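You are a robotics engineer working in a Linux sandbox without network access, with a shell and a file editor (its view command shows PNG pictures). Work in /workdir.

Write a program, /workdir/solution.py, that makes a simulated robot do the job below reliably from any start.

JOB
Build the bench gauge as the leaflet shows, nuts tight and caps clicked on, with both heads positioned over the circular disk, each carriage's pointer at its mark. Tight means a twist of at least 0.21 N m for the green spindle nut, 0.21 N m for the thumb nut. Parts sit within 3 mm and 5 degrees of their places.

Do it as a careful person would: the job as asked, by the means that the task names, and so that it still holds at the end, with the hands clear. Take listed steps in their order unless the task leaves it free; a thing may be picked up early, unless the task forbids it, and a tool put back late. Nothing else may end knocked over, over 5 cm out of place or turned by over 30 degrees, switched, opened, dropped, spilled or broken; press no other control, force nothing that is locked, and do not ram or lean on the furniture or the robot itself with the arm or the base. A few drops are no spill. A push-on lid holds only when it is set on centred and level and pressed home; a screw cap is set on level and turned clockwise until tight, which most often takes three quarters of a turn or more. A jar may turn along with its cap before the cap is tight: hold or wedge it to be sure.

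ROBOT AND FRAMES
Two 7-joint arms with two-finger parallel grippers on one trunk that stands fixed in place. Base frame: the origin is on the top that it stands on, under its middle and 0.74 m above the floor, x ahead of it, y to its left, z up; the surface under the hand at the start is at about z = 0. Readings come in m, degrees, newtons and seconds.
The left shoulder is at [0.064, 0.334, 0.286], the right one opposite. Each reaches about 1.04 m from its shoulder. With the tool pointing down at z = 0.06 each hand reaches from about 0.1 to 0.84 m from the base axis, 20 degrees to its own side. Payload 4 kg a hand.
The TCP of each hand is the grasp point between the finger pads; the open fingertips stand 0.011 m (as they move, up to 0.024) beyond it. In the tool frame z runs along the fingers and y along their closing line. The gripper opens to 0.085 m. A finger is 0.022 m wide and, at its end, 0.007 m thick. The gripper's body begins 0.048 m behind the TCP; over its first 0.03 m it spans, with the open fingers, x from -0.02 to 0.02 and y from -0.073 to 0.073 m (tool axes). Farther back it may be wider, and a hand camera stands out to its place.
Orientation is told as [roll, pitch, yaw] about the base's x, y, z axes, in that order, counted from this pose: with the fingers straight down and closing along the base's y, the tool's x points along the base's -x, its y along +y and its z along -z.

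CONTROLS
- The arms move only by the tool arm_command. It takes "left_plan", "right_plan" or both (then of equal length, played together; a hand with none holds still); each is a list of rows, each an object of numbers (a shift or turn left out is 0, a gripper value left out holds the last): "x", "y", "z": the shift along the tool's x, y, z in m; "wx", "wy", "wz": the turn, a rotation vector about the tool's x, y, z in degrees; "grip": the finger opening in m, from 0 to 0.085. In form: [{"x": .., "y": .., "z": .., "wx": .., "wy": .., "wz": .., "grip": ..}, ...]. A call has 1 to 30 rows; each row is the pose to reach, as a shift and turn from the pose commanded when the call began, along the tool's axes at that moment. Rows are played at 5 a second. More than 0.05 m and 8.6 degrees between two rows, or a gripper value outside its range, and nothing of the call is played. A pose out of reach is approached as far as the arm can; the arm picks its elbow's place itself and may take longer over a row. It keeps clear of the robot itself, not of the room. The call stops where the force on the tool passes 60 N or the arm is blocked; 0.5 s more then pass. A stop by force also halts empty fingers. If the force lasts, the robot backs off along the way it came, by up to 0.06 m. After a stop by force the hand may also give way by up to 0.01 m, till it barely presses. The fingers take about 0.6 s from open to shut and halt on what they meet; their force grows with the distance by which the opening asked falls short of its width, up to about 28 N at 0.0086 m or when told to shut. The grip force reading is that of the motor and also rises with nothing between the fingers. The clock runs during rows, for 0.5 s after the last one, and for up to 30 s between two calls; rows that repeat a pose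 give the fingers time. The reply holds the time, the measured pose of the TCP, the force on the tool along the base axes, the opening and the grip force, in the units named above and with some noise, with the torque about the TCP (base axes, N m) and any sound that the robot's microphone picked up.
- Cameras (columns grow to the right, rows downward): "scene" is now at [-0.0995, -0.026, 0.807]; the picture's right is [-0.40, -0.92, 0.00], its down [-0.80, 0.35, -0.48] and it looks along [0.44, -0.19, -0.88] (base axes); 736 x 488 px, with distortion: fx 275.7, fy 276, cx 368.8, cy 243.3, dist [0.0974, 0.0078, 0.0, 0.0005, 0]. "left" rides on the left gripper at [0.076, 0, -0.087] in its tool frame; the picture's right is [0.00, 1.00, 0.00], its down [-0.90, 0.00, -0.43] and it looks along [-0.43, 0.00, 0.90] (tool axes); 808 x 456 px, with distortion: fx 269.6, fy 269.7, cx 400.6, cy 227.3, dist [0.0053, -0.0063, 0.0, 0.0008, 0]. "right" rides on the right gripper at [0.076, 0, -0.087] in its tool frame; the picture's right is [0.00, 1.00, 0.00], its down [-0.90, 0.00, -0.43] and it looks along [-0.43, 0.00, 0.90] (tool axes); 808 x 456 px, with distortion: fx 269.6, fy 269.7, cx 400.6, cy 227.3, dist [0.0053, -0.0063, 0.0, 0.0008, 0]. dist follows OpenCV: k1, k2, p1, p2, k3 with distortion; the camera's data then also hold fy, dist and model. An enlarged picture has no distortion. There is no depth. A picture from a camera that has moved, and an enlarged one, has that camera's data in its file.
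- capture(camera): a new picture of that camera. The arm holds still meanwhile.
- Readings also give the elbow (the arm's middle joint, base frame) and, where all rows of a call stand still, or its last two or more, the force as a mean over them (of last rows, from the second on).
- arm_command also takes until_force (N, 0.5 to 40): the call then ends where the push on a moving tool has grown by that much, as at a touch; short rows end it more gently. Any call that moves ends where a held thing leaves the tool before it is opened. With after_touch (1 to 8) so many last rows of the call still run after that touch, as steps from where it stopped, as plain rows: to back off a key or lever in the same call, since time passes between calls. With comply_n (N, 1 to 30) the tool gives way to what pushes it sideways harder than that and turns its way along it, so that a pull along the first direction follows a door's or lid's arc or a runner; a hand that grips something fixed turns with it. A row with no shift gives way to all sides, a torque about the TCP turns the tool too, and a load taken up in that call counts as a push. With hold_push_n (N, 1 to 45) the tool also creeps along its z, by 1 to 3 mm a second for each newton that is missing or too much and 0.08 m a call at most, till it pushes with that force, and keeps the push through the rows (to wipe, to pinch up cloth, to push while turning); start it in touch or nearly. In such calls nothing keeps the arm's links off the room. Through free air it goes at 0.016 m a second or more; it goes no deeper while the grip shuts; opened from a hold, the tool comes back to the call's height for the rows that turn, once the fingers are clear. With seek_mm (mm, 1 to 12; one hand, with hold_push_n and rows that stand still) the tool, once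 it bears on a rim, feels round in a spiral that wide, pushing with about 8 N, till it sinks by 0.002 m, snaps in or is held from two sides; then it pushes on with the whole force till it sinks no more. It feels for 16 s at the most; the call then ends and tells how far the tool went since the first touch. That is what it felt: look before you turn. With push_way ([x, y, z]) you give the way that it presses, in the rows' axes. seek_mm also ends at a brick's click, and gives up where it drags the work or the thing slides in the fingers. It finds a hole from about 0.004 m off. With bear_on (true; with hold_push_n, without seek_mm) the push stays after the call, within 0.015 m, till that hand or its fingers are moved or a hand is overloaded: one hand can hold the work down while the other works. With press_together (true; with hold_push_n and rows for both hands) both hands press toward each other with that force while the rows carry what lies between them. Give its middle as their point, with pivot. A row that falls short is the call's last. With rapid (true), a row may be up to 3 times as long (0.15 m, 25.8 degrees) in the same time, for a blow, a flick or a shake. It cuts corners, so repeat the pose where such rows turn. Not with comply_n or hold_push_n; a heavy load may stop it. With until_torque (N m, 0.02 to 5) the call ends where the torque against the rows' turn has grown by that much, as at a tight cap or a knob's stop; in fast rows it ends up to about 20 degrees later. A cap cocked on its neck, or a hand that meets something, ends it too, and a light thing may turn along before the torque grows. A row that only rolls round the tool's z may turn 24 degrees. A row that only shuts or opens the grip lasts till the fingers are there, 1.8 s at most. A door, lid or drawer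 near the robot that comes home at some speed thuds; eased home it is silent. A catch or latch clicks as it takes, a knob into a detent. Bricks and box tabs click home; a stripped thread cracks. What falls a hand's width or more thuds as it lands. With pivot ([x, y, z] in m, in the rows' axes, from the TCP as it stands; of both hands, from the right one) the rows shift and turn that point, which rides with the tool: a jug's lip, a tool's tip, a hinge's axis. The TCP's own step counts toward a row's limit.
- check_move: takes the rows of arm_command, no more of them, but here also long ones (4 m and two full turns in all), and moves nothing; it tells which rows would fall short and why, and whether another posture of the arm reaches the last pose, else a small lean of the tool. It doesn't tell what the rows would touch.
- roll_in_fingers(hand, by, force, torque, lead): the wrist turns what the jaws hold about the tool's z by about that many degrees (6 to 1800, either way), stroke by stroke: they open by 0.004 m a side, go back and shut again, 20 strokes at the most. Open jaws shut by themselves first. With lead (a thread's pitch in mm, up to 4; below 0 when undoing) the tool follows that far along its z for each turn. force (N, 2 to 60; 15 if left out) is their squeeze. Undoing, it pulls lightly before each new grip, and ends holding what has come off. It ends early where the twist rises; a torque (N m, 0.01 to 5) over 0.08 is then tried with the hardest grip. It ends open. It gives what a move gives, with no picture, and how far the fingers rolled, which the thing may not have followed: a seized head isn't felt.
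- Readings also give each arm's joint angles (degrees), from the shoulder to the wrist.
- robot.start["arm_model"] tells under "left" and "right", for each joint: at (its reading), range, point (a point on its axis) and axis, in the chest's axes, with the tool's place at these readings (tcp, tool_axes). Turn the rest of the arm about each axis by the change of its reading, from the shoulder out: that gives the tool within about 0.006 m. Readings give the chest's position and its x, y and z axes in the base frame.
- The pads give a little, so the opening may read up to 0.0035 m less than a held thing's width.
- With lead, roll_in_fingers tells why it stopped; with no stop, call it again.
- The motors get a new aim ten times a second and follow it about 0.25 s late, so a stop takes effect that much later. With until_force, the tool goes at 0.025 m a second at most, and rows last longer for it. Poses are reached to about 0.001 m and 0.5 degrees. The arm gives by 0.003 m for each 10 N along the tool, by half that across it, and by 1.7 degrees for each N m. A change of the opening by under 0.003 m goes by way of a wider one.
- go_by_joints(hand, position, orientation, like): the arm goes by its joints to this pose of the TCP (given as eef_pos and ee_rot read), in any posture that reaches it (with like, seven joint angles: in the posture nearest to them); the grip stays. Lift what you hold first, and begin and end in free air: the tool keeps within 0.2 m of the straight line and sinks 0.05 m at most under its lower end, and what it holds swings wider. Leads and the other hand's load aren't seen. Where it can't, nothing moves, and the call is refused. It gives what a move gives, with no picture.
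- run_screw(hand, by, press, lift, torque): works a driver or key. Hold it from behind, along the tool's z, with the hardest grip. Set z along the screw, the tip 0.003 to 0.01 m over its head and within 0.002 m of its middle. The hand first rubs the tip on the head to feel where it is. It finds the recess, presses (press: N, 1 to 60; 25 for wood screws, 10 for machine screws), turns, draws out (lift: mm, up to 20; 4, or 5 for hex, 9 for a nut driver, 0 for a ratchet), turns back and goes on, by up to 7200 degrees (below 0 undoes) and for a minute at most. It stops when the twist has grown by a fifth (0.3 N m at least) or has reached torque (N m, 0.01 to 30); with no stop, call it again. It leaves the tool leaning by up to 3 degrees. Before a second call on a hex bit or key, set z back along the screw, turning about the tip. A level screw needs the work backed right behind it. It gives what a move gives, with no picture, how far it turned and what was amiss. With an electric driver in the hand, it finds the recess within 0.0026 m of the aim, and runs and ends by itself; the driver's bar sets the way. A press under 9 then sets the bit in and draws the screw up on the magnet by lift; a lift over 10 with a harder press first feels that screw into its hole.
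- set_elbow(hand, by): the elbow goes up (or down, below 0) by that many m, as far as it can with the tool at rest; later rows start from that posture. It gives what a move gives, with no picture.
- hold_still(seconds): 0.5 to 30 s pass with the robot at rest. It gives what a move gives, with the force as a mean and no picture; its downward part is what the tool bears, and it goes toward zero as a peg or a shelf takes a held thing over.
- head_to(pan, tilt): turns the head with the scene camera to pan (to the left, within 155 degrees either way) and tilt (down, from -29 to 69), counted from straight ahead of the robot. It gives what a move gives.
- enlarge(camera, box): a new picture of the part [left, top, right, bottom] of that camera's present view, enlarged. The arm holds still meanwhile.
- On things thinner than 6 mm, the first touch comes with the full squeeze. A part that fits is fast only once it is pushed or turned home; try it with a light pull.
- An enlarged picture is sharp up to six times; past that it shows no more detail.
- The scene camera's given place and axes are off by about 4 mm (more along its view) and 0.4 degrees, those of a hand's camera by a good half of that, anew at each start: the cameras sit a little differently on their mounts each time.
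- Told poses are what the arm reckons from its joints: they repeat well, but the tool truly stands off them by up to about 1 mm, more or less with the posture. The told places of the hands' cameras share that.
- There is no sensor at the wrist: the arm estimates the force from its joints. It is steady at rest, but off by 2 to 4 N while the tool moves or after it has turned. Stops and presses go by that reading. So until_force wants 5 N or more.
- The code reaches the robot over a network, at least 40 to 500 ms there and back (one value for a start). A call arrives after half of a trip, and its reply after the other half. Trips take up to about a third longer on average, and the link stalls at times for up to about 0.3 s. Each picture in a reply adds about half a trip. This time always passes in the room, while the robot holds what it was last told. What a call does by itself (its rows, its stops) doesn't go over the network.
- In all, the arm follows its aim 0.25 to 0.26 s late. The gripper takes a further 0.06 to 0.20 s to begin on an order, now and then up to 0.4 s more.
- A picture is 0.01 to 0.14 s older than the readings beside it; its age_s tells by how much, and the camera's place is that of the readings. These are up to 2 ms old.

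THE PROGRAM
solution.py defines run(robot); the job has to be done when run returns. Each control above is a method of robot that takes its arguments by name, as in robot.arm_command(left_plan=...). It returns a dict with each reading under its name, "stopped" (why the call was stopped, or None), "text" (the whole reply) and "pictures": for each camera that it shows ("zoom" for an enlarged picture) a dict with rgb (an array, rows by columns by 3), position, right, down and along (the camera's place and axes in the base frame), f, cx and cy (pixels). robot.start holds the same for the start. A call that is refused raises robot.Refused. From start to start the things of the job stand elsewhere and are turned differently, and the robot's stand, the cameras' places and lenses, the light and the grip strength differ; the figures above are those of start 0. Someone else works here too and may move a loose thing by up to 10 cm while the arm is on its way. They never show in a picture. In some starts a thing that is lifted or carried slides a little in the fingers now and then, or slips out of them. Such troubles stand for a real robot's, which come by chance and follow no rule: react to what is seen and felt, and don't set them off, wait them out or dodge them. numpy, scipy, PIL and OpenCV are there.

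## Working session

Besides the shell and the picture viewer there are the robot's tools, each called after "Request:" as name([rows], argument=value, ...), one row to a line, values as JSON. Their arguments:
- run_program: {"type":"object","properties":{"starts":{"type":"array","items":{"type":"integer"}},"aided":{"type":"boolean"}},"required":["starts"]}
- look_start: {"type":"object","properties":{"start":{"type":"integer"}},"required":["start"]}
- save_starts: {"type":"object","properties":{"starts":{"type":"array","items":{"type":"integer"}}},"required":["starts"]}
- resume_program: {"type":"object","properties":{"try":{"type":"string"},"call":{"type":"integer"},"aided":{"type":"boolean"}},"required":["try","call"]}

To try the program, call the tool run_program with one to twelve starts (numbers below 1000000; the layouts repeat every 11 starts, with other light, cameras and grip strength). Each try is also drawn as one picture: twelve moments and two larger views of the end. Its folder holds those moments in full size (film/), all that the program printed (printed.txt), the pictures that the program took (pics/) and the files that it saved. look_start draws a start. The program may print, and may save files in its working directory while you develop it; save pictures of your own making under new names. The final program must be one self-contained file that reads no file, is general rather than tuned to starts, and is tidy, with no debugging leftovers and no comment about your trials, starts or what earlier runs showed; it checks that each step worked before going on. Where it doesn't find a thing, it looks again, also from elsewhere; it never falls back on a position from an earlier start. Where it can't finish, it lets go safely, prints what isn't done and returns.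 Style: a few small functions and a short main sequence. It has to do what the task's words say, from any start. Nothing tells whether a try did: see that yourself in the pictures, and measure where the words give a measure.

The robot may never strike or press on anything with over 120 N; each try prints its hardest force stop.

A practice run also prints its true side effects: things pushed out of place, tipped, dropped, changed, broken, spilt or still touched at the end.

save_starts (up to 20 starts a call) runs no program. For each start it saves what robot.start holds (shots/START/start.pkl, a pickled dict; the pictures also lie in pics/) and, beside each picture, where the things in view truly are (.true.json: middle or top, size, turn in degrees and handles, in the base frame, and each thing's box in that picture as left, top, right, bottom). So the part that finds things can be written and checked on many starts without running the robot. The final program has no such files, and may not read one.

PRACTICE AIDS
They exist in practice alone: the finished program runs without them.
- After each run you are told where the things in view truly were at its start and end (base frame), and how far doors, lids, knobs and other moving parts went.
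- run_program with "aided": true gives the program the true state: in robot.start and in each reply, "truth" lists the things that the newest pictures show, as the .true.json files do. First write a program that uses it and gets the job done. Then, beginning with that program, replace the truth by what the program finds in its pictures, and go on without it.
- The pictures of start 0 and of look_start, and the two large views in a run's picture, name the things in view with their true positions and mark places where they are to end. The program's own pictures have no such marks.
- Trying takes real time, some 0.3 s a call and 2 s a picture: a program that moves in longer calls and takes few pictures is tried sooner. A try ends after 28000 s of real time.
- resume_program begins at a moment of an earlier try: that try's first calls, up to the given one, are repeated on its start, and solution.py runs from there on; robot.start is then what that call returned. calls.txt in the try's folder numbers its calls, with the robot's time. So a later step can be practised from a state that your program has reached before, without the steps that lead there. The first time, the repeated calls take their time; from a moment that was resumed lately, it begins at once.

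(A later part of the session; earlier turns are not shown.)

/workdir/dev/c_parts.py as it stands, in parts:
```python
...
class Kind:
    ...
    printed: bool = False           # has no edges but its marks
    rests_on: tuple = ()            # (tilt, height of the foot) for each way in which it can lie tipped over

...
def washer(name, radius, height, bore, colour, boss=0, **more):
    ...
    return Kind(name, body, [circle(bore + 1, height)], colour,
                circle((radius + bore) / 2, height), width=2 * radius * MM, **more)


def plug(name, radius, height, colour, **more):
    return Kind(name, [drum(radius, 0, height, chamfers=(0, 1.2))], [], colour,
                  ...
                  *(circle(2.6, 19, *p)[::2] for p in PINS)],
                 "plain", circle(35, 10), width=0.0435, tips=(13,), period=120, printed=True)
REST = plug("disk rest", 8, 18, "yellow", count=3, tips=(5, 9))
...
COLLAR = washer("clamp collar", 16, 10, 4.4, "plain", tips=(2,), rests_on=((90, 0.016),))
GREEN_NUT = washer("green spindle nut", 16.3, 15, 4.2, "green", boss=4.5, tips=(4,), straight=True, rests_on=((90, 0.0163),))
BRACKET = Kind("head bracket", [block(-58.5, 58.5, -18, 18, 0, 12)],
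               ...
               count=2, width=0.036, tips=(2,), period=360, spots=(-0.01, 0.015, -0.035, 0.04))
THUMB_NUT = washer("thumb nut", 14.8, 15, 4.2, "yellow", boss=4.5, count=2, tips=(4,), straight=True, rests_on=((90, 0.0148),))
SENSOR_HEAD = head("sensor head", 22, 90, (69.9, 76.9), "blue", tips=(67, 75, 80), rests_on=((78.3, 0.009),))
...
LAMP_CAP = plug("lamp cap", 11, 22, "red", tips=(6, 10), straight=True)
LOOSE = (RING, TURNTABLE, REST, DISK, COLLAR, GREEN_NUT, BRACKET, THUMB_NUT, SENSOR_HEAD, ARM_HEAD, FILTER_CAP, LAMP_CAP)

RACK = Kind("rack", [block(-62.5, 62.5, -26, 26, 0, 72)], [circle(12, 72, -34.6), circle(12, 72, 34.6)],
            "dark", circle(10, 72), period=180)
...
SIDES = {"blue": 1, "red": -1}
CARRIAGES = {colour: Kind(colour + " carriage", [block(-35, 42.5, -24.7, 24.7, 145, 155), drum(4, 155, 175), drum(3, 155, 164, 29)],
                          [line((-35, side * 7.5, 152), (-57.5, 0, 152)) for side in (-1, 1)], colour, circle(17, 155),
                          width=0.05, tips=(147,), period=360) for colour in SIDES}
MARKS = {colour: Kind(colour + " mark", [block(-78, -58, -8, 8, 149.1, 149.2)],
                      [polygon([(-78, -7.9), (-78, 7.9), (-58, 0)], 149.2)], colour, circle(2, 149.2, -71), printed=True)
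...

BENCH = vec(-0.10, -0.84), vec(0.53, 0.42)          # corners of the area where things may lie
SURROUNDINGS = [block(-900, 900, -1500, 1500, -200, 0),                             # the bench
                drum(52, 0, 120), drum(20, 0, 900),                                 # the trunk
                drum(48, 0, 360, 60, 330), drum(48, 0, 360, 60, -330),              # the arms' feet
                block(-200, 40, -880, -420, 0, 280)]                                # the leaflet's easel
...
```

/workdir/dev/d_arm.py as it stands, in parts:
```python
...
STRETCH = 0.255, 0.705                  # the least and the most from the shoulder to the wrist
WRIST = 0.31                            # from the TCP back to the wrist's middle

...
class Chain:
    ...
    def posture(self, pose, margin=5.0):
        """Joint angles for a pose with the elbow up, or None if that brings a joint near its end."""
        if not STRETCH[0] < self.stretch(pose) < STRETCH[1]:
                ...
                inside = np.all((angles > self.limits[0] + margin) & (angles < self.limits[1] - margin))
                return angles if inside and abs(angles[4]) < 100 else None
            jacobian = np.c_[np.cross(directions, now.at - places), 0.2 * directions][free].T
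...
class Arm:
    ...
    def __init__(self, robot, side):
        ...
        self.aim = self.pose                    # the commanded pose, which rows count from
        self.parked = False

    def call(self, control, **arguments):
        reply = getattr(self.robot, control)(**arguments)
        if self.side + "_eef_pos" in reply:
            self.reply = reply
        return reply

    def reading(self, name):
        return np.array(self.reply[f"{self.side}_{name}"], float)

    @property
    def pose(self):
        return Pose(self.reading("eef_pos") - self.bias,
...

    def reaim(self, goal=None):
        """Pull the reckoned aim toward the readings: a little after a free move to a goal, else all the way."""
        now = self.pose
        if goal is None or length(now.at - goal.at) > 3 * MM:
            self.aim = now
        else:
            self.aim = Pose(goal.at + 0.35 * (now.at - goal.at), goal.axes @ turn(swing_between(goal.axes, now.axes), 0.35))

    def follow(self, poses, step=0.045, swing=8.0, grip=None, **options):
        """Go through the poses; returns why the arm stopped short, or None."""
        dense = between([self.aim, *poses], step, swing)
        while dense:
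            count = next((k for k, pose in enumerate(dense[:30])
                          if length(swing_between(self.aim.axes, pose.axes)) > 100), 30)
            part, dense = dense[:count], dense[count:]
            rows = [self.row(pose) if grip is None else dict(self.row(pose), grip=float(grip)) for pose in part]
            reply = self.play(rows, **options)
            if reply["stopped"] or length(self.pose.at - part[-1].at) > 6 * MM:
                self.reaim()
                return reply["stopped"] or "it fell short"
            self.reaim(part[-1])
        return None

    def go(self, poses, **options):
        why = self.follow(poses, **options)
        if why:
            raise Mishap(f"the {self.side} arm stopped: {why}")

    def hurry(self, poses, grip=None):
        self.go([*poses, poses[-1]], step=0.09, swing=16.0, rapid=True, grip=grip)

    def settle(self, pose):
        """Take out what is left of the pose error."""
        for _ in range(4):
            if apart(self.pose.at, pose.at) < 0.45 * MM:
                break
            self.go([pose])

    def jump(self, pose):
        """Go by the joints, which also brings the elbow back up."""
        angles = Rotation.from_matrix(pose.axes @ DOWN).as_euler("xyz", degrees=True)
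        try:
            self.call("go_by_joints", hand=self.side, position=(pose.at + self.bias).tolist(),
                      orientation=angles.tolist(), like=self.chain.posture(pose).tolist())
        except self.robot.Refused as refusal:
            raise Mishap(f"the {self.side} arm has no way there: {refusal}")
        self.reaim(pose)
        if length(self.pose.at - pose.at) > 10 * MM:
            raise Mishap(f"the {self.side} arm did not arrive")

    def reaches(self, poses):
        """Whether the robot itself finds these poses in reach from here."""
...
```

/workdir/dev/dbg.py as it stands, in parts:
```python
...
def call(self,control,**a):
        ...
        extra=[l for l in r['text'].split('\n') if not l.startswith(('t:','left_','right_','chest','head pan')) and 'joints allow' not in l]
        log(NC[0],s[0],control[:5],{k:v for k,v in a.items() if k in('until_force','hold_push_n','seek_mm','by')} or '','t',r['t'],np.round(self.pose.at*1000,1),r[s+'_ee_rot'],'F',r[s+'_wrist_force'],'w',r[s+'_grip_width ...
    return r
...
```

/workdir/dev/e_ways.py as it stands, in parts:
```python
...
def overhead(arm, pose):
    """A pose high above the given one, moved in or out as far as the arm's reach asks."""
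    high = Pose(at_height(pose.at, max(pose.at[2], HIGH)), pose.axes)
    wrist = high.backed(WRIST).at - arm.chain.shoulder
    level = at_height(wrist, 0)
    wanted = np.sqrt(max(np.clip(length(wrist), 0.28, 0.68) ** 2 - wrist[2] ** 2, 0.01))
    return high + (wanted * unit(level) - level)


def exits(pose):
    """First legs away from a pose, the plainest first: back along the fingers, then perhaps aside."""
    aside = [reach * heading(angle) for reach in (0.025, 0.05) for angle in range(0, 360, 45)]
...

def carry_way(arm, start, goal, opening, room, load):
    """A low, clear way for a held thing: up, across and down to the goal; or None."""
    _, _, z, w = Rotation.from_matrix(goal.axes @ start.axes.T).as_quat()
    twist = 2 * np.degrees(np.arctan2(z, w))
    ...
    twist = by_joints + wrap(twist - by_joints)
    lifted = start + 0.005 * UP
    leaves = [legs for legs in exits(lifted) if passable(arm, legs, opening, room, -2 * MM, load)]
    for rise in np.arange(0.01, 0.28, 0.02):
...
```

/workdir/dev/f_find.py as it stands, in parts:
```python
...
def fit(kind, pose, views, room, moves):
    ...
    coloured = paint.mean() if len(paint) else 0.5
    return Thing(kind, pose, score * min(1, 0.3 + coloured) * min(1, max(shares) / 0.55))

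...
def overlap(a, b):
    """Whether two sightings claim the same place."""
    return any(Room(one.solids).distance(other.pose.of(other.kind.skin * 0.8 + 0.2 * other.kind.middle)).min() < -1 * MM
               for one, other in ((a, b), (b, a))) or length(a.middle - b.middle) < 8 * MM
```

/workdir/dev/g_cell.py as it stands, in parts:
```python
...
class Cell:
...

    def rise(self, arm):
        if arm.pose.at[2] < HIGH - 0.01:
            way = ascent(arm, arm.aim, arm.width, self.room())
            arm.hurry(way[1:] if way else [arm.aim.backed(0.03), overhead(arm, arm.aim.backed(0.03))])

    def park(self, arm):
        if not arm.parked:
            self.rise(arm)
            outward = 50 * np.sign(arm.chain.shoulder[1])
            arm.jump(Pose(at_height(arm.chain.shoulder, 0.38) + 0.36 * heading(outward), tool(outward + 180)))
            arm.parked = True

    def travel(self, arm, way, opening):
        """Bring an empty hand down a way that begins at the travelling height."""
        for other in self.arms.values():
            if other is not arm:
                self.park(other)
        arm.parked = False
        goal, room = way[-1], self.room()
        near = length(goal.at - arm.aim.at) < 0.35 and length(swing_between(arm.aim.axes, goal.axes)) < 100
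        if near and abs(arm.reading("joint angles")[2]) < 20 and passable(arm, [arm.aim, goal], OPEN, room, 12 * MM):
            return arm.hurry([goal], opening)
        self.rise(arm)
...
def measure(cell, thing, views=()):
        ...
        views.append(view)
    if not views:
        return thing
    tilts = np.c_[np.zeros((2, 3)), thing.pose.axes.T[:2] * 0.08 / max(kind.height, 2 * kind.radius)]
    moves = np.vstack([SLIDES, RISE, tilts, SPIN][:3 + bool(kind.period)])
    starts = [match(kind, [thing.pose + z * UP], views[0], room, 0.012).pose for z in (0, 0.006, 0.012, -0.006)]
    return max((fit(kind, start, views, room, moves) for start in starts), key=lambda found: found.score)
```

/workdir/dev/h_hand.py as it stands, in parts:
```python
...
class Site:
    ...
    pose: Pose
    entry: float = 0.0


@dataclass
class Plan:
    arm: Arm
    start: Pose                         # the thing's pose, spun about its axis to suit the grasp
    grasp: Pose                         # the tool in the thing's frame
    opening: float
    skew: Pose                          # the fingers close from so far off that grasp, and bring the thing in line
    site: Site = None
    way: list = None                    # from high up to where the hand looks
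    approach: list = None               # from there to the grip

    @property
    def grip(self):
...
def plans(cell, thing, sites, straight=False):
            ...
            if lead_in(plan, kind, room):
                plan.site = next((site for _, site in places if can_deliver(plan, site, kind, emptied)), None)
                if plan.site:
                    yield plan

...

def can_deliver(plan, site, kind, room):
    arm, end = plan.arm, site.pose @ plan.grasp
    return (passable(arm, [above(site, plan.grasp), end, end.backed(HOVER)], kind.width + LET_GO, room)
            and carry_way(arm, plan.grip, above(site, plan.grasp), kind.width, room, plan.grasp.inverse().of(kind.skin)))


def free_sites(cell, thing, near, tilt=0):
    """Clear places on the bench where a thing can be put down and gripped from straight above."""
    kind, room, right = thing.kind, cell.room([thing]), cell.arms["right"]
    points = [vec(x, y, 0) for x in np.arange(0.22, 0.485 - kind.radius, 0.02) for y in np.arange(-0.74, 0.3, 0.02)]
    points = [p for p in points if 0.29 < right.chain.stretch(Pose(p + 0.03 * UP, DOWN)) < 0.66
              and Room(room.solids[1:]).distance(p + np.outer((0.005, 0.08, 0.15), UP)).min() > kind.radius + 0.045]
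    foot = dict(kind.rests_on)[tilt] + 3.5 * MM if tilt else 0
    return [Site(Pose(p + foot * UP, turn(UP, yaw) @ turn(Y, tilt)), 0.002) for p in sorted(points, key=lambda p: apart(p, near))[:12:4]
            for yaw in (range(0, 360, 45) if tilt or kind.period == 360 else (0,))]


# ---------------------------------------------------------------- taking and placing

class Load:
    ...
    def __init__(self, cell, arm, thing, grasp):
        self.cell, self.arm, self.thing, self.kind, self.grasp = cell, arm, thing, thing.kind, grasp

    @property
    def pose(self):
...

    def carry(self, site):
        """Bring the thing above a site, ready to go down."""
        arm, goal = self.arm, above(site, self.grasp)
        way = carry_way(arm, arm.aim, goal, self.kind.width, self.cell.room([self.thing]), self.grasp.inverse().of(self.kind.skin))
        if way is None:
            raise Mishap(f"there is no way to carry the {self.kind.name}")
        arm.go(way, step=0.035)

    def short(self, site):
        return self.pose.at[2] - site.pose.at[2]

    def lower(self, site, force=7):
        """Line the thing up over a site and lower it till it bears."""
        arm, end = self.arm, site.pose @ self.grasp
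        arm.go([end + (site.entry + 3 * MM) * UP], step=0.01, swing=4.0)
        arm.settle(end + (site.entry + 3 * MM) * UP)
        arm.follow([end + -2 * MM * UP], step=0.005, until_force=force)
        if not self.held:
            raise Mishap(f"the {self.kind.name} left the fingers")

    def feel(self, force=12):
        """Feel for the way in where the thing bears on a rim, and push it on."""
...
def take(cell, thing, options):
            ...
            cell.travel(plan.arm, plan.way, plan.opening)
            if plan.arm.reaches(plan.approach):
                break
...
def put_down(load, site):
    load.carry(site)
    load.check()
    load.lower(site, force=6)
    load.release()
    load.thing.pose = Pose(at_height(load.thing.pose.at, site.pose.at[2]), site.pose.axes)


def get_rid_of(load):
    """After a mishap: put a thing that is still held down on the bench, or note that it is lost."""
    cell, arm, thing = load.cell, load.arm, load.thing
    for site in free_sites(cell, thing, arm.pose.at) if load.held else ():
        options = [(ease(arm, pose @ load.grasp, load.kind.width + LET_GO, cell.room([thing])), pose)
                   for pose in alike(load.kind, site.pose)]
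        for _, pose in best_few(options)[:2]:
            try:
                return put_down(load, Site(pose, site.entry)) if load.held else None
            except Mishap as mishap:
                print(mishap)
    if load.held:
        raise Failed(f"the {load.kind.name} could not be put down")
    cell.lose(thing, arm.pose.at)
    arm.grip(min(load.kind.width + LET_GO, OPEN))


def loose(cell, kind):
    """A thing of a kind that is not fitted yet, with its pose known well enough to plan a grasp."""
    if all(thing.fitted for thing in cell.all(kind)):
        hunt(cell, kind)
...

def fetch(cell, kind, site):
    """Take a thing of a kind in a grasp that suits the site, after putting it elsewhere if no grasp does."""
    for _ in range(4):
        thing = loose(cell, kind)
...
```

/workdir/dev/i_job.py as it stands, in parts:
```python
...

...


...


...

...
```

View /workdir/view/m.png

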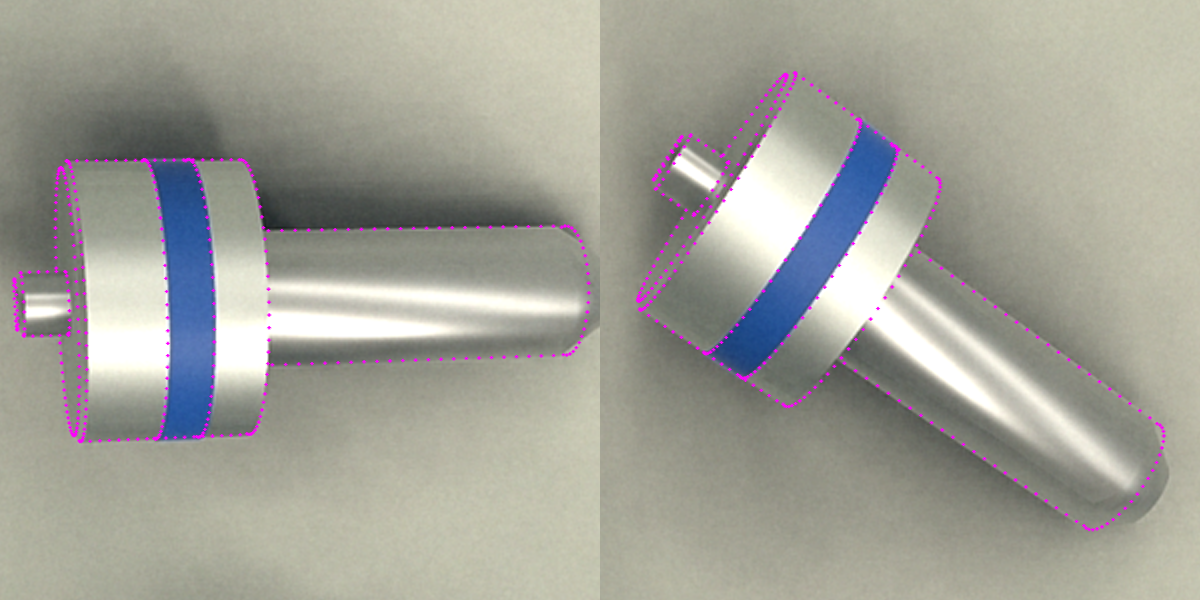

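```bash
cd /workdir; cp -r dev old/dev_019; python - <<'E'
exec(open('ed.py').read())
# ---- parts
sub('c_parts.py',"    rests_on: tuple = ()  ","    gain: float = 1.0               # on its score, where many of its edges are faint\n    rests_on: tuple = ()  ")
sub('c_parts.py',"width=2 * radius * MM, **more)\n\n\nPEG","width=2 * radius * MM, gain=1.25, **more)\n\n\nPEG")
sub('c_parts.py',"period=120, printed=True)","period=120, printed=True, gain=1.15)")
sub('c_parts.py',"for side in (-1, 1)], colour, circle(17, 155),\n                          width=0.05, tips=(147,), period=360)","for side in (-1, 1)], colour,\n                          np.vstack([line((-32, y, 154), (32, y, 154)) for y in (-21.5, 21.5)]),\n                          width=0.05, tips=(147,), period=360, gain=1.15)")
sub('c_parts.py',"[block(-35, 42.5, -24.7, 24.7, 145, 155), drum(4, 155, 175), drum(3, 155, 164, 29)]","[block(-35, 42.5, -24.7, 24.7, 145, 154), drum(4, 154, 175), drum(3, 154, 164, 29)]")
sub('c_parts.py',"drum(48, 0, 360, 60, 330), drum(48, 0, 360, 60, -330),              # the arms' feet","*(drum(radius, z, 650, 60, y) for radius, z in ((48, 0), (62, 220)) for y in (330, -330)),     # the shoulders")
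sub('c_parts.py',"boss=4.5, tips=(4,)","boss=4.5, tips=(5,)")
sub('c_parts.py',"count=2, tips=(4,)","count=2, tips=(5,)")
sub('f_find.py',"score * min(1, 0.3 + coloured)","kind.gain * score * min(1, 0.3 + coloured)")
sub('f_find.py','''    """Whether two sightings claim the same place."""
''','''    """Whether two sightings claim the same place; a head may hang in the rack."""
    if RACK in (a.kind, b.kind) and {a.kind, b.kind} & set(HEADS):
        return False
''')
sub('c_parts.py',"LOOSE = (RING,","HEADS, CAPS = (SENSOR_HEAD, ARM_HEAD), (FILTER_CAP, LAMP_CAP)\nLOOSE = (RING,")
sub('c_parts.py',"THUMB_NUT, SENSOR_HEAD, ARM_HEAD, FILTER_CAP, LAMP_CAP)\n\nRACK","THUMB_NUT, *HEADS, *CAPS)\n\nRACK")
# ---- arm
sub('d_arm.py',"WRIST = 0.31  ","REAR = -0.05                            # an elbow stays ahead of this x, clear of the wall behind the robot\nWRIST = 0.31  ")
sub('d_arm.py','with the elbow up, or None if that brings a joint near its end."""','with the elbow up, or None if a joint comes near its end or the elbow near the wall."""')
sub('d_arm.py',"if inside and abs(angles[4]) < 100 else None","if inside and abs(angles[4]) < 100 and places[3, 0] > REAR else None")
sub('d_arm.py',"        self.parked = False\n","        self.parked, self.heard = False, []\n")
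swap('d_arm.py',"    def call(self, control","    def reading(",'''    def call(self, control, **arguments):
        try:
            reply = getattr(self.robot, control)(**arguments)
        except self.robot.Refused as refusal:
            raise Mishap(f"{control} was refused for the {self.side} arm: {refusal}")
        if self.side + "_eef_pos" in reply:
            self.reply = reply
        self.heard += [line for line in reply["text"].splitlines() if line.startswith("heard")]
        return reply

''')
swap('d_arm.py',"    def reaim(self","    def go(self",'''    def reaim(self, goal=None):
        """Pull the reckoned aim toward the readings: a little after a free move to a goal, else all the way."""
        now = self.pose
        if goal is not None and length(self.reading("wrist_force")) > 10:
            self.aim = goal
        elif goal is None or length(now.at - goal.at) > 3 * MM:
            self.aim = now
        else:
            self.aim = Pose(goal.at + 0.35 * (now.at - goal.at), goal.axes @ turn(swing_between(goal.axes, now.axes), 0.35))

    def follow(self, poses, step=0.045, swing=8.0, grip=None, **options):
        """Go through the poses; returns why the arm stopped short, or None."""
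        dense = between([self.aim, *poses], step, swing)
        while dense:
            count = next((k for k, pose in enumerate(dense[:30]) if length(swing_between(self.aim.axes, pose.axes)) > 62), 30)
            part, dense = dense[:count], dense[count:]
            rows = [self.row(pose) if grip is None else dict(self.row(pose), grip=float(grip)) for pose in part]
            reply = self.play(rows, **options)
            if "on the row's line" in reply["text"]:
                self.aim = min(between([self.aim, *part], 0.3 * MM, 1.0), key=lambda pose: length(pose.at - self.pose.at))
            elif reply["stopped"]:
                self.reaim()
            elif "out of reach" in reply["text"] and length(self.pose.at - part[-1].at) > 3 * MM:
                self.aim = part[-1]
                self.play([self.row(pose) for pose in between([self.aim, self.pose], 0.045, 8.0)[:30]])
                self.reaim()
                return "the pose is out of its reach"
            else:
                self.reaim(part[-1])
            if reply["stopped"]:
                return reply["stopped"]
            if self.reading("elbow")[0] < REAR and abs(self.reading("joint angles")[2]) > 10:
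                self.raise_elbow()
        return None

    def raise_elbow(self):
        self.call("set_elbow", hand=self.side, by=0.3)

''')
swap('d_arm.py',"    def jump(self","    def reaches(",'''    def jump(self, pose):
        """Go by the joints, into the posture with the elbow up."""
        if abs(self.reading("joint angles")[2]) > 40:
            self.raise_elbow()
        angles = Rotation.from_matrix(pose.axes @ DOWN).as_euler("xyz", degrees=True)
        self.call("go_by_joints", hand=self.side, position=(pose.at + self.bias).tolist(),
                  orientation=angles.tolist(), like=self.chain.posture(pose, 0).tolist())
        self.reaim(pose)
        if length(self.pose.at - pose.at) > 10 * MM:
            self.reaim()
            raise Mishap(f"the {self.side} arm did not arrive")

''')
# ---- ways
swap('e_ways.py',"    high = Pose(at_height(pose.at, max","def exits",'''    high = Pose(at_height(pose.at, max(pose.at[2], HIGH)), pose.axes)
    wrist = high.backed(WRIST).at - arm.chain.shoulder
    level = at_height(wrist, 0)
    wanted = np.sqrt(max(np.clip(length(wrist), 0.28, 0.68) ** 2 - wrist[2] ** 2, 0.01))
    options = [high + ((wanted + more) * unit(level) - level) for more in (0, 0.03, 0.06, 0.09, 0.12, 0.16)]
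    return next((option for option in options if arm.chain.posture(option) is not None), options[0])


''')
swap('e_ways.py',"def carry_way","    _, _, z, w",'''def carry_way(arm, start, goal, kind, grasp, room):
    """A low, clear way for a held thing: out of what it sits in, up, across and down to the goal; or None."""
    opening, load, sitting = kind.width, grasp.inverse().of(kind.skin), start @ grasp.inverse()
    draws = [start + draw * (sitting.axes[:, 2] if sitting.tilt < 10 else UP) for draw in np.arange(0.005, 0.1, 0.005)]
    lifted = next((pose for pose in draws if room.distance(pose.of(load)).min() > -1 * MM), draws[0])
''')
sub('e_ways.py',"    lifted = start + 0.005 * UP\n","")
# ---- cell
swap('g_cell.py',"    def rise(self","    def travel(",'''    def rise(self, arm):
        if arm.pose.at[2] < HIGH - 0.01:
            way = ascent(arm, arm.aim, arm.width, self.room())
            arm.hurry(way[1:] if way else [arm.aim.backed(0.03), overhead(arm, arm.aim.backed(0.03))])

    def leap(self, arm, pose):
        """Rise and go by the joints; where the robot finds no way, by way of a place ahead of the shoulder."""
        self.rise(arm)
        try:
            arm.jump(pose)
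        except Mishap:
            arm.go([Pose(at_height(arm.chain.shoulder, 0.4) + 0.36 * unit(at_height(arm.aim.at - arm.chain.shoulder, 0)),
                         arm.aim.axes)])
            arm.jump(pose)

    def park(self, arm):
        if not arm.parked:
            outward = 50 * np.sign(arm.chain.shoulder[1])
            self.leap(arm, Pose(at_height(arm.chain.shoulder, 0.38) + 0.36 * heading(outward), tool(outward + 180)))
            arm.parked = True

''')
sub('g_cell.py',"        self.rise(arm)\n        arm.jump(way[0])\n","        self.leap(arm, way[0])\n")
sub('g_cell.py',"goal.axes)) < 100\n","goal.axes)) < 65\n")
sub('g_cell.py','''    return max((fit(kind, start, views, room, moves) for start in starts), key=lambda found: found.score)''','''    found = max((fit(kind, start, views, room, moves) for start in starts), key=lambda found: found.score)
    if found.pose.tilt < 4 and found.pose.at[2] < 4 * MM:
        standing = Pose(at_height(found.middle, 0)).spun(bearing(found.pose.axes[:, 0]))
        return fit(kind, standing, views, room, level_moves(kind, standing))
    return found''')
sub('g_cell.py',"    if not views:\n        return thing\n","    if not views:\n        raise Mishap(f\"there is no place to see the {kind.name} from\")\n")
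# ---- hand
sub('h_hand.py','''    entry: float = 0.0

''','''    entry: float = 0.0

    def holds(self, pose):
        """Whether a thing at that pose has gone on, if not all the way."""
        return apart(pose.at, self.pose.at) < 5 * MM and pose.tilt < 10 and abs(self.short(pose)) < self.entry - 1 * MM

    def short(self, pose):
        return pose.at[2] - self.pose.at[2]

''')
sub('h_hand.py',"    approach: list = None               # from there to the grip\n","    approach: list = None               # from there to the grip\n    carry: list = None                  # and on to the site\n")
sub('h_hand.py','''                plan.site = next((site for _, site in places if can_deliver(plan, site, kind, emptied)), None)
                if plan.site:
                    yield plan''','''                if any(lead_out(plan, site, kind, emptied) for _, site in places):
                    yield plan''')
swap('h_hand.py',"def can_deliver","def free_sites",'''def lead_out(plan, site, kind, room):
    """Find the way from a grip to a site, with room there for the hand to let go and leave."""
    arm, end = plan.arm, site.pose @ plan.grasp
    plan.site, plan.carry = site, []
    if site.holds(plan.start):
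        return length(swing_between(plan.start.axes, site.pose.axes)) < 10
    if passable(arm, [above(site, plan.grasp), end, end.backed(HOVER)], kind.width + LET_GO, room):
        plan.carry = carry_way(arm, plan.grip, above(site, plan.grasp), kind, plan.grasp, room)
    return bool(plan.carry)


''')
swap('h_hand.py',"    def carry(self, site)","    def feel(",'''    def carry(self, site):
        """Bring the thing above a site, ready to go down."""
        arm = self.arm
        way = carry_way(arm, arm.aim, above(site, self.grasp), self.kind, self.grasp, self.cell.room([self.thing]))
        if way is None or not arm.reaches(way):
            raise Mishap(f"there is no way to carry the {self.kind.name}")
        arm.go(way, step=0.035)
        self.check()

    def lower(self, site, force=7):
        """Line the thing up over a site and lower it till it bears."""
        arm, end = self.arm, site.pose @ self.grasp
        if not site.holds(self.pose):
            arm.go([end + (site.entry + 3 * MM) * UP], step=0.01, swing=4.0)
            arm.settle(end + (site.entry + 3 * MM) * UP)
        arm.follow([end + -2 * MM * UP], step=0.005, until_force=force)
        if not self.held:
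            raise Mishap(f"the {self.kind.name} left the fingers")

''')
sub('h_hand.py',"if plan.arm.reaches(plan.approach):","if plan.arm.reaches(plan.approach + plan.carry):")
sub('h_hand.py',"    load.carry(site)\n    load.check()\n","    load.carry(site)\n")
swap('h_hand.py',"def get_rid_of","def loose",'''def get_rid_of(load):
    """After a mishap: put a thing that is still held down on the bench, or else on what lies under it."""
    cell, arm, thing, kind = load.cell, load.arm, load.thing, load.kind
    for site in free_sites(cell, thing, arm.pose.at) if load.held else ():
        options = [(ease(arm, pose @ load.grasp, kind.width + LET_GO, cell.room([thing])), pose) for pose in alike(kind, site.pose)]
        for _, pose in best_few(options)[:2]:
            try:
                if load.held:
                    return put_down(load, Site(pose, site.entry))
            except Mishap as mishap:
                print(mishap)
    if load.held:
        arm.follow([arm.aim + -arm.aim.at[2] * UP], step=0.005, until_force=6)
        load.release()
    else:
        arm.grip(kind.width + LET_GO)
    cell.lose(thing, arm.pose.at)


''')
sub('h_hand.py','''def fetch(cell, kind, site):
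    """Take a thing of a kind in a grasp that suits the site, after putting it elsewhere if no grasp does."""
    for _ in range(4):
        thing = loose(cell, kind)
        taken''','''def fetch(cell, thing, site):
    """Take a thing in a grasp that suits the site, after putting it elsewhere if no grasp does."""
    kind = thing.kind
    for _ in range(4):
        taken''')
sub('h_hand.py',"            get_rid_of(taken[0])\n            raise\n","            get_rid_of(taken[0])\n            raise\n        thing = loose(cell, kind)\n")
swap('i_job.py',"PITCH = 1.25","def pointer_error",'''PITCH = 1.25                            # of the studs' thread, in mm
TIGHT = 0.32                            # N m; the job asks for 0.21
STROKE = 72                             # the wrist rolls so far to either side of its middle


def slide_on(load, site):
    """Lower a thing till it is home, feeling for the way in where it stops short."""
    load.lower(site)
    for _ in range(2):
        if site.short(load.pose) > 1.5 * MM:
            load.feel()
    log('short', load.kind.name, (load.pose.at - site.pose.at) / MM)
    if site.short(load.pose) > max(site.entry - 4 * MM, 1.5 * MM):
        load.arm.go([above(site, load.grasp)], step=0.01)
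        raise Mishap(f"the {load.kind.name} did not go on")


def spin_down(load, depth):
    """Run a nut down its stud by light strokes of the wrist, all about the same axis."""
    arm, centre = load.arm, load.arm.aim
    middle = arm.reading("joint angles")[6]
    begin, end, sunk = 0.0, max(middle + STROKE, 48.0), 0.0
    arm.go([centre + -1 * MM * UP])
    while sunk < depth:
        sunk += (end - begin) / 360 * PITCH * MM
        back = middle - STROKE
        rolls = [np.linspace(a, b, int(np.ceil(abs(b - a) / 24.001)) + 1)[1:] - begin for a, b in ((begin, end), (end, back))]
        if arm.play([{"wz": float(angle)} for angle in rolls[0]] + [{"wz": end - begin, "grip": load.kind.width + LET_GO}]
                    + [{"wz": float(angle)} for angle in rolls[1]])["stopped"]:
            return arm.reaim()
        arm.reaim(Pose(arm.aim.at, centre.spun(back).axes))
        arm.go([centre.spun(back) + -sunk * UP])
        arm.grip(load.kind.width - 4.5 * MM)
        begin, end = back, middle + STROKE


def screw_on(load, site):
    """Set a nut on its stud and turn it till it is tight."""
    arm, name = load.arm, load.kind.name
    if not site.holds(load.pose) and (np.hypot(*load.grasp.inverse().at[:2]) > 1.2 * MM or load.grasp.tilt < 177):
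        raise Mishap(f"the {name} sits askew in the fingers")
    load.lower(site, force=6)
    log('short', name, site.short(load.pose) / MM)
    if not site.holds(load.pose):
        load.feel(8)
    if not site.holds(load.pose):
        raise Mishap(f"the {name} did not go on")
    load.fast = True
    spin_down(load, site.short(load.pose) - 1.2 * MM)
    stops = 0
    for _ in range(8):
        reply = arm.call("roll_in_fingers", hand=arm.side, by=400, force=15, torque=TIGHT, lead=PITCH)
        stops = stops + 1 if "rose to the torque" in reply["text"] else 0
        arm.reaim()
        if stops == 2:
            return log('short', name, site.short(load.pose) / MM)
        arm.go([Pose(at_height(site.pose.at, max(arm.aim.at[2], (site.pose @ load.grasp).at[2])), arm.aim.axes)])
    raise Mishap(f"the {name} did not come tight")


def click_on(load, site):
    """Set a cap on its pin and press it till it clicks."""
    arm = load.arm
    arm.heard.clear()
    load.lower(site, force=6)
    log('short', load.kind.name, site.short(load.pose) / MM)
    if site.short(load.pose) > 5 * MM:
        load.feel(8)
    if site.short(load.pose) > 5 * MM:
        arm.go([above(site, load.grasp)], step=0.01)
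        raise Mishap(f"the {load.kind.name} did not go on")
    load.fast, touch = True, arm.aim
    for depth, force in ((0.009, 28), (0.013, 34), (0.016, 40)):
        if any("snap" in noise for noise in arm.heard):
            return
        arm.follow([touch + -depth * UP], step=0.002, until_force=force)
        arm.go([Pose(at_height(touch.at, min(arm.pose.at[2] + 1 * MM, touch.at[2])), touch.axes)], step=0.004)
        log('short', load.kind.name, site.short(load.pose) / MM, arm.heard)


def seated(thing, site):
    turned = thing.kind.period and wrap(bearing(thing.pose.axes[:, 0]) - bearing(site.pose.axes[:, 0]), thing.kind.period)
    return site.holds(thing.pose) and abs(site.short(thing.pose)) < 2.2 * MM and max(thing.pose.tilt, abs(turned)) < 4.5


def confirm(cell, arm, thing, site):
    """Look whether a thing that was let go of sits in its place; a second view settles any doubt."""
    thing.pose = site.pose
    found, view = close_look(cell, arm, thing)
    log('confirm', show(found), (found.pose.at - site.pose.at) / MM)
    if found.score < SURE or apart(found.pose.at, site.pose.at) > 1.2 * MM:
        found = measure(cell, thing, [view])
        log('confirm2', show(found), (found.pose.at - site.pose.at) / MM)
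    if found.score < SURE:
        cell.lose(thing, site.pose.at)
        raise Mishap(f"the {thing.kind.name} did not stay in its place")
    thing.pose = found.pose
    if not seated(thing, site):
        raise Mishap(f"the {thing.kind.name} does not sit right")


def site_on(cell, base, place, entry):
    """A level site at a place, given in mm, on a thing; one that can shift is looked at anew."""
    kind = base.kind
    view = kind is not FLANGE and cell.view(base.middle, 0.13, 0.04 + 2 * kind.radius)
    found = view and match(kind, [base.pose], view, cell.room([base]), 0.008)
    if found: log('base', show(found), (found.pose.at - base.pose.at) / MM)
    if found and found.score > SURE:
        base.pose = found.pose
    return Site(Pose(base.pose.of(vec(*place) * MM)).spun(bearing(base.pose.axes[:, 0])), entry * MM)


def fit_part(cell, kind, base, place, entry, fasten=slide_on):
    """Fetch a part, fit it on another and check it; tries again after a mishap."""
    for _ in range(8):
        load = None
        try:
            site, thing = site_on(cell, base, place, entry), loose(cell, kind)
            if fasten is not slide_on or not seated(thing, site):
                load, site = fetch(cell, thing, site)
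                if not site.holds(load.pose):
                    load.carry(site)
                fasten(load, site)
                arm, thing = load.arm, load.thing
                load, _ = None, load.release()
                confirm(cell, arm, thing, site)
            thing.fitted = True
            thing.pose = Pose(at_height(thing.pose.at, site.pose.at[2])).spun(bearing(thing.pose.axes[:, 0]))
            return thing
        except Mishap as mishap:
            print(mishap)
            if load:
                load.release() if load.fast else get_rid_of(load)
    raise Failed(f"the {kind.name} could not be fitted")


''')
sub('h_hand.py',"thing, thing.kind, grasp\n","thing, thing.kind, grasp\n        self.fast = False                   # whether it may have caught on its stud or pin\n")
swap('i_job.py',"def on(pose",None,'''def build(cell):
    """The leaflet's steps in their order; yields the name of each before it is done."""
    take_stock(cell)
    spindle = Thing(FLANGE, cell.gauge.spun(180))
    yield "spacer ring"
    fit_part(cell, RING, spindle, (0, 0, 40), 78)
    yield "turntable"
    turntable = fit_part(cell, TURNTABLE, spindle, (0, 0, 50), 68)
    yield "disk rests"
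    for pin in PINS:
        fit_part(cell, REST, turntable, (*pin, 10), 9)
    yield "disk"
    fit_part(cell, DISK, spindle, (0, 0, 78), 40)
    yield "clamp collar"
    fit_part(cell, COLLAR, spindle, (0, 0, 98), 20)
    yield "spindle nut"
    fit_part(cell, GREEN_NUT, spindle, (0, 0, 108), 11, screw_on)
    yield "carriages"
    carriages = [set_carriage(cell, colour) for colour in SIDES]
    yield "brackets"
    brackets = [fit_part(cell, BRACKET, carriage, (34.7, 0, 154), 21) for carriage in carriages]
    yield "thumb nuts"
    for colour, bracket in zip(SIDES, brackets):
        fit_part(cell, THUMB_NUT, bracket, (-34.7, 0, 12), 11, screw_on)
        set_carriage(cell, colour, 1.2 * MM)
    yield "heads"
    heads = [fit_part(cell, kind, bracket, (40.8, 0, -50), 62) for kind, bracket in zip(HEADS, brackets)]
    yield "caps"
    for kind, head in zip(CAPS, heads):
        fit_part(cell, kind, head, (0, 0, head.kind.height / MM - PEG), PEG + 1, click_on)
    yield "last check of the pointers"
    for colour in SIDES:
        set_carriage(cell, colour, 1.5 * MM)


def run(robot):
    cell, step = Cell(robot), "finding the parts"
    try:
        for step in build(cell):
            log('=====', step, cell.arms['right'].reply['t'], round(time.time() - T0))
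            if step == 'spacer ring': [log(show(t)) for t in cell.things]
        print("The gauge is built.")
    except (Failed, Mishap) as trouble:
        print(f"Not done: {step} and all that follows, because {trouble}.")
    except Exception: traceback.print_exc(file=LOG); print('EXC')
    for arm in cell.arms.values():
        try:
            cell.park(arm)
        except Mishap as mishap:
            print(mishap)
''')
sub('dbg.py',"'j3',r[s+'_joint angles'][2],","'j3',r[s+'_joint angles'][2],'j7',r[s+'_joint angles'][6],'ex',r[s+'_elbow'][0],'tz',r[s+'_ft_torque'][2],")
sub('dbg.py',"r['stopped'] or '',extra or '')","[l.replace('; the commanded pose is now the measured one','').replace(' changed by as much as was asked; the commanded pose now lies on the row\\'s line, as far along as the tool got','') for l in extra] or '')")
E
sed -i "s/^def tr(kind/def on(g,x,y,z,e): return Site(Pose(g.of(vec(x,y,z)*MM)),e*MM)\ndef tr(kind/" plan_test.py; ./mk.sh dev/dbg.py; time python plan_test.py
```

```text
1748 solution.py
head bracket 0.138 -0.385 reloc right lean 45 grasp [-18.   0.  26.] yaw 90 -> -225 0.05 skew 0.0 0 gap 11 legs 1 4 1.7
head bracket 0.131 -0.166 direct left lean 0 grasp [-10.   0.  26.] yaw 84 -> 0 0.082 skew 0.016 0 gap 14 legs 3 2 1.0
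head bracket 0.131 -0.166 direct left lean 0 grasp [-10.   0.  26.] yaw 84 -> -180 0.082 skew 0.016 0 gap 12 legs 3 2 0.9
disk rest 0.083 -0.247 direct left lean 15 grasp [-3.  0. 30.] yaw -105 -> -165 0.03 skew 0.0 0 gap 10 legs 1 4 1.6
disk rest 0.152 -0.256 reloc left lean 30 grasp [-5.  0. 30.] yaw -45 -> -225 0.03 skew 0.0 0 gap 3 legs 3 2 32.0
disk rest 0.084 -0.404 direct right lean 45 grasp [-9.  0. 29.] yaw -240 -> -180 0.03 skew 0.0 0 gap 5 legs 3 2 1.9
disk rest 0.145 -0.262 direct left lean 15 grasp [-3.  0. 35.] yaw 10 -> -165 0.03 skew 0.006 20 gap 4 legs 3 2 20.1
disk rest 0.096 -0.241 direct left lean 15 grasp [-3.  0. 30.] yaw -60 -> -165 0.03 skew 0.0 0 gap 11 legs 1 4 1.6
thumb nut 0.146 -0.127 reloc left lean 30 grasp [-5.  0. 29.] yaw 30 -> -225 0.044 skew 0.0 0 gap 16 legs 1 4 2.0
thumb nut 0.453 0.233 direct left lean 0 grasp [ 0.  0. 29.] yaw -195 -> -255 0.044 skew 0.0 0 gap 62 legs 1 4 0.8
thumb nut 0.152 -0.042 reloc right lean 30 grasp [-5.  0. 29.] yaw -75 -> -120 0.044 skew 0.0 0 gap 12 legs 1 4 2.0
sensor head 0.247 0.256 NONE 4.1
disk rest 0.4 -0.5 direct right lean 45 grasp [-19.   0.  29.] yaw 30 -> -180 0.03 skew 0.0 0 gap 46 legs 1 5 7.9
disk rest 0.4 -0.5 NONE 10.2
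lamp cap 0.45 -0.3 reloc right lean 55 grasp [18.  0. 29.] yaw -150 -> -60 0.036 skew 0.0 0 gap 35 legs 3 2 10.7
real	1m39.339s
user	1m35.859s
sys	0m0.156s
```

```bash
cd /workdir; nproc; python - <<'E'
exec(open('ed.py').read())
swap('i_job.py',"def spin_down","def screw_on",'''def spin_down(load, site, depth):
    """Run a nut down its stud by light strokes of the wrist, each about the stud's own axis."""
    arm, width = load.arm, load.kind.width
    centre = Pose(at_height(site.pose.at, arm.aim.at[2]), tool(bearing(-arm.aim.axes[:, 0])))
    back = arm.reading("joint angles")[6] - STROKE
    begin, end, sunk = 0.0, max(back + 2 * STROKE, 48.0), 0.0
    arm.go([arm.aim + -1 * MM * UP])
    while sunk < depth:
        rows = [*rolls(0, end - begin), {"wz": end - begin, "grip": width + LET_GO}, *rolls(end - begin, back - begin)]
        if arm.play(rows)["stopped"]:
            return arm.reaim()
        sunk += (end - begin) / 360 * PITCH * MM
        arm.reaim(arm.aim.spun(back - begin))
        arm.go([centre.spun(back) + -sunk * UP])
        arm.grip(width - 4.5 * MM)
        begin, end = back, back + 2 * STROKE


''')
sub('i_job.py',"def spin_down",'''def rolls(begin, end):
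    return [{"wz": float(angle)} for angle in np.linspace(begin, end, int(abs(end - begin) / 23) + 2)[1:]]


def spin_down''')
sub('i_job.py',"spin_down(load, site.short","spin_down(load, site, site.short")
sub('i_job.py','{"wz": end - begin, "grip"','{"wz": float(end - begin), "grip"')
sub('c_parts.py',"((48, 0), (62, 220))","((48, 0), (80, 205))")
sub('h_hand.py',"[tilt] + 3.5 * MM if tilt","[tilt] + 0.01 if tilt")
E
sed -i "s/'head',78)/'head',78.3)/" plan_test.py; ./mk.sh dev/dbg.py; time python plan_test.py
```

```text
2
1751 solution.py
head bracket 0.138 -0.385 reloc right lean 45 grasp [-18.   0.  26.] yaw 90 -> -225 0.05 skew 0.0 0 gap 11 legs 1 4 2.8
head bracket 0.131 -0.166 direct left lean 0 grasp [-10.   0.  26.] yaw 84 -> 0 0.082 skew 0.016 0 gap 14 legs 3 2 1.3
head bracket 0.131 -0.166 direct left lean 0 grasp [-10.   0.  26.] yaw 84 -> -180 0.082 skew 0.016 0 gap 12 legs 3 2 1.1
disk rest 0.083 -0.247 direct left lean 15 grasp [-3.  0. 30.] yaw -105 -> -165 0.03 skew 0.0 0 gap 10 legs 3 2 1.9
disk rest 0.152 -0.256 reloc left lean 30 grasp [-5.  0. 34.] yaw -65 -> -225 0.03 skew -0.006 20 gap 4 legs 1 4 28.6
disk rest 0.084 -0.404 direct right lean 45 grasp [-9.  0. 29.] yaw -240 -> -180 0.03 skew 0.0 0 gap 5 legs 3 2 2.1
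disk rest 0.145 -0.262 NONE 47.6
disk rest 0.096 -0.241 direct left lean 15 grasp [-3.  0. 30.] yaw -60 -> -165 0.03 skew 0.0 0 gap 9 legs 3 2 3.3
thumb nut 0.146 -0.127 reloc left lean 30 grasp [-5.  0. 29.] yaw 15 -> -225 0.044 skew 0.0 0 gap 21 legs 1 4 2.8
thumb nut 0.453 0.233 direct left lean 0 grasp [ 0.  0. 29.] yaw -195 -> -255 0.044 skew 0.0 0 gap 62 legs 1 4 1.9
thumb nut 0.152 -0.042 reloc right lean 30 grasp [-5.  0. 29.] yaw -75 -> -120 0.044 skew 0.0 0 gap 12 legs 1 4 2.8
sensor head 0.247 0.256 lay right lean 90 grasp [-15.   0.  82.] yaw -220 -> -90 0.058 skew 0.0 0 gap 34 legs 1 4 2.3
disk rest 0.4 -0.5 direct right lean 45 grasp [-19.   0.  29.] yaw 30 -> -180 0.03 skew 0.0 0 gap 46 legs 1 5 14.8
disk rest 0.4 -0.5 NONE 19.1
lamp cap 0.45 -0.3 reloc right lean 55 grasp [18.  0. 29.] yaw -150 -> -60 0.036 skew 0.0 0 gap 35 legs 3 2 13.2
real	2m26.394s
user	1m58.304s
sys	0m0.344s
```

```bash
cd /workdir; python - <<'E'
exec(open('ed.py').read())
sub('c_parts.py',"*(drum(radius, z, 650, 60, y) for radius, z in ((48, 0), (80, 205)) for y in (330, -330)),     # the shoulders","*shoulders(48, 0), *shoulders(64, 220),")
sub('c_parts.py',"BENCH = vec(","\ndef shoulders(radius, bottom):\n    return [drum(radius, bottom, 650, 60, y) for y in (330, -330)]\n\n\nBENCH = vec(")
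sub('h_hand.py',"def free_sites(cell, thing, near, tilt=0):","def free_sites(cell, thing, near, tilt=0, drop=0.0):")
sub('h_hand.py',"foot = dict(kind.rests_on)[tilt] + 0.01 if tilt else 0","foot = dict(kind.rests_on).get(tilt, 0) + drop")
sub('h_hand.py','''        for tilt in (0, *dict(kind.rests_on[:1])):
            taken = taken or take(cell, thing, plans(cell, thing, free_sites(cell, thing, thing.pose.at, tilt)))''','''        for tilt, drop in [(0, 0), *product(dict(kind.rests_on[:1]), (0.001, 0.005, 0.011))]:
            taken = taken or take(cell, thing, plans(cell, thing, free_sites(cell, thing, thing.pose.at, tilt, drop)))''')
sub('h_hand.py',"    load.thing.pose = Pose(at_height(load.thing.pose.at, site.pose.at[2]), site.pose.axes)","    foot = dict(load.kind.rests_on[:1]).get(round(site.pose.tilt, 1), 0)\n    load.thing.pose = Pose(at_height(load.thing.pose.at, foot), site.pose.axes)")
sub('h_hand.py',"    carry: list = None                  # and on to the site\n","")
swap('h_hand.py',"def lead_out","def free_sites",'''def can_deliver(plan, site, kind, room):
    """Whether there is a way from a grip to a site, with room there for the hand to let go and leave."""
    arm, end = plan.arm, site.pose @ plan.grasp
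    if site.holds(plan.start):
        return length(swing_between(plan.start.axes, site.pose.axes)) < 10
    return (passable(arm, [above(site, plan.grasp), end, end.backed(HOVER)], kind.width + LET_GO, room)
            and carry_way(arm, plan.grip, above(site, plan.grasp), kind, plan.grasp, room))


def checked_way(arm, lead, site, kind, grasp, room):
    """A way from the end of some poses to a site that the robot agrees to, if need be wider round its shoulders."""
    for radius in (64, 80, 100):
        way = carry_way(arm, lead[-1], above(site, grasp), kind, grasp, room + shoulders(radius, 285 - radius))
        if way and arm.reaches(lead + way):
            return way
    return None


''')
sub('h_hand.py','''                if any(lead_out(plan, site, kind, emptied) for _, site in places):
                    yield plan''','''                plan.site = next((site for _, site in places if can_deliver(plan, site, kind, emptied)), None)
                if plan.site:
                    yield plan''')
sub('h_hand.py','''        way = carry_way(arm, arm.aim, above(site, self.grasp), self.kind, self.grasp, self.cell.room([self.thing]))
        if way is None or not arm.reaches(way):''','''        way = checked_way(arm, [arm.aim], site, self.kind, self.grasp, self.cell.room([self.thing]))
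        if way is None:''')
sub('h_hand.py',"            if plan.arm.reaches(plan.approach + plan.carry):","            if plan.site.holds(plan.start) or checked_way(plan.arm, plan.approach, plan.site, kind, plan.grasp, cell.room([thing])):")
E
./mk.sh dev/dbg.py; cat > /tmp/p.py <<'E'
exec(open('/workdir/plan_test.py').read().split("if __name__=='__main__':\n  for a")[0])
kind=REST; c=cellfor(-.22); t=Thing(kind,Pose(vec(.4,-.5,.018),turn(UP,30)@turn(Y,180))); c.things.append(t)
arm=c.arms['right']; sites=free_sites(c,t,t.pose.at,90,0.011); print(len(sites))
for lean in (110,135,-135):
  for tips in kind.tips:
    g=grasp_of(t,0,lean,tips,0,Pose(np.zeros(3)))
    picks=[ease(arm,p@g,0.03,c.room()) for p in alike(kind,t.pose)]
    pl=[(ease(arm,p@g,0.024,c.room([t])),round((p@g).axes[2,2],2),round(gaps(p@g,0.024,c.room([t])).min()*1000)) for s in sites[:3] for p in alike(kind,s.pose)]
    print(lean,tips,g.at*1000,sum(p is not None for p in picks),pl)
E
python /tmp/p.py
```

```text
1764 solution.py
24
110 5 [19.4116 -0.     -2.8602] 0 [(None, np.float64(0.94), -103), (np.float64(12.22740195901636), np.float64(-0.94), 11), (None, np.float64(0.94), -103), (np.float64(9.962254908635238), np.float64(-0.94), 11), (None, np.float64(0.94), -103), (np.float64(12.215350561198289), np.float64(-0.94), 11)]
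110 9 [19.4116 -0.     -2.8602] 0 [(None, np.float64(0.94), -103), (np.float64(12.227401959016346), np.float64(-0.94), 11), (None, np.float64(0.94), -103), (np.float64(9.962254908635254), np.float64(-0.94), 11), (None, np.float64(0.94), -103), (np.float64(12.215350561198287), np.float64(-0.94), 11)]
135 5 [16.6723 -0.     -9.4002] 16 [(None, np.float64(0.71), -103), (None, np.float64(-0.71), 10), (None, np.float64(0.71), -103), (np.float64(15.28924682708783), np.float64(-0.71), 10), (None, np.float64(0.71), -103), (np.float64(14.100661539171716), np.float64(-0.71), 10)]
135 9 [16.6723 -0.     -9.4002] 16 [(None, np.float64(0.71), -103), (None, np.float64(-0.71), 10), (None, np.float64(0.71), -103), (np.float64(15.28924682708783), np.float64(-0.71), 10), (None, np.float64(0.71), -103), (np.float64(14.100661539171716), np.float64(-0.71), 10)]
-135 5 [-16.6723  -0.      -9.4002] 12 [(None, np.float64(-0.71), 10), (None, np.float64(0.71), -103), (np.float64(1.6538259678756997), np.float64(-0.71), 10), (None, np.float64(0.71), -103), (np.float64(1.8887556147514866), np.float64(-0.71), 10), (None, np.float64(0.71), -103)]
-135 9 [-16.6723  -0.      -9.4002] 12 [(None, np.float64(-0.71), 10), (None, np.float64(0.71), -103), (np.float64(1.6538259678756997), np.float64(-0.71), 10), (None, np.float64(0.71), -103), (np.float64(1.8887556147514866), np.float64(-0.71), 10), (None, np.float64(0.71), -103)]
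```

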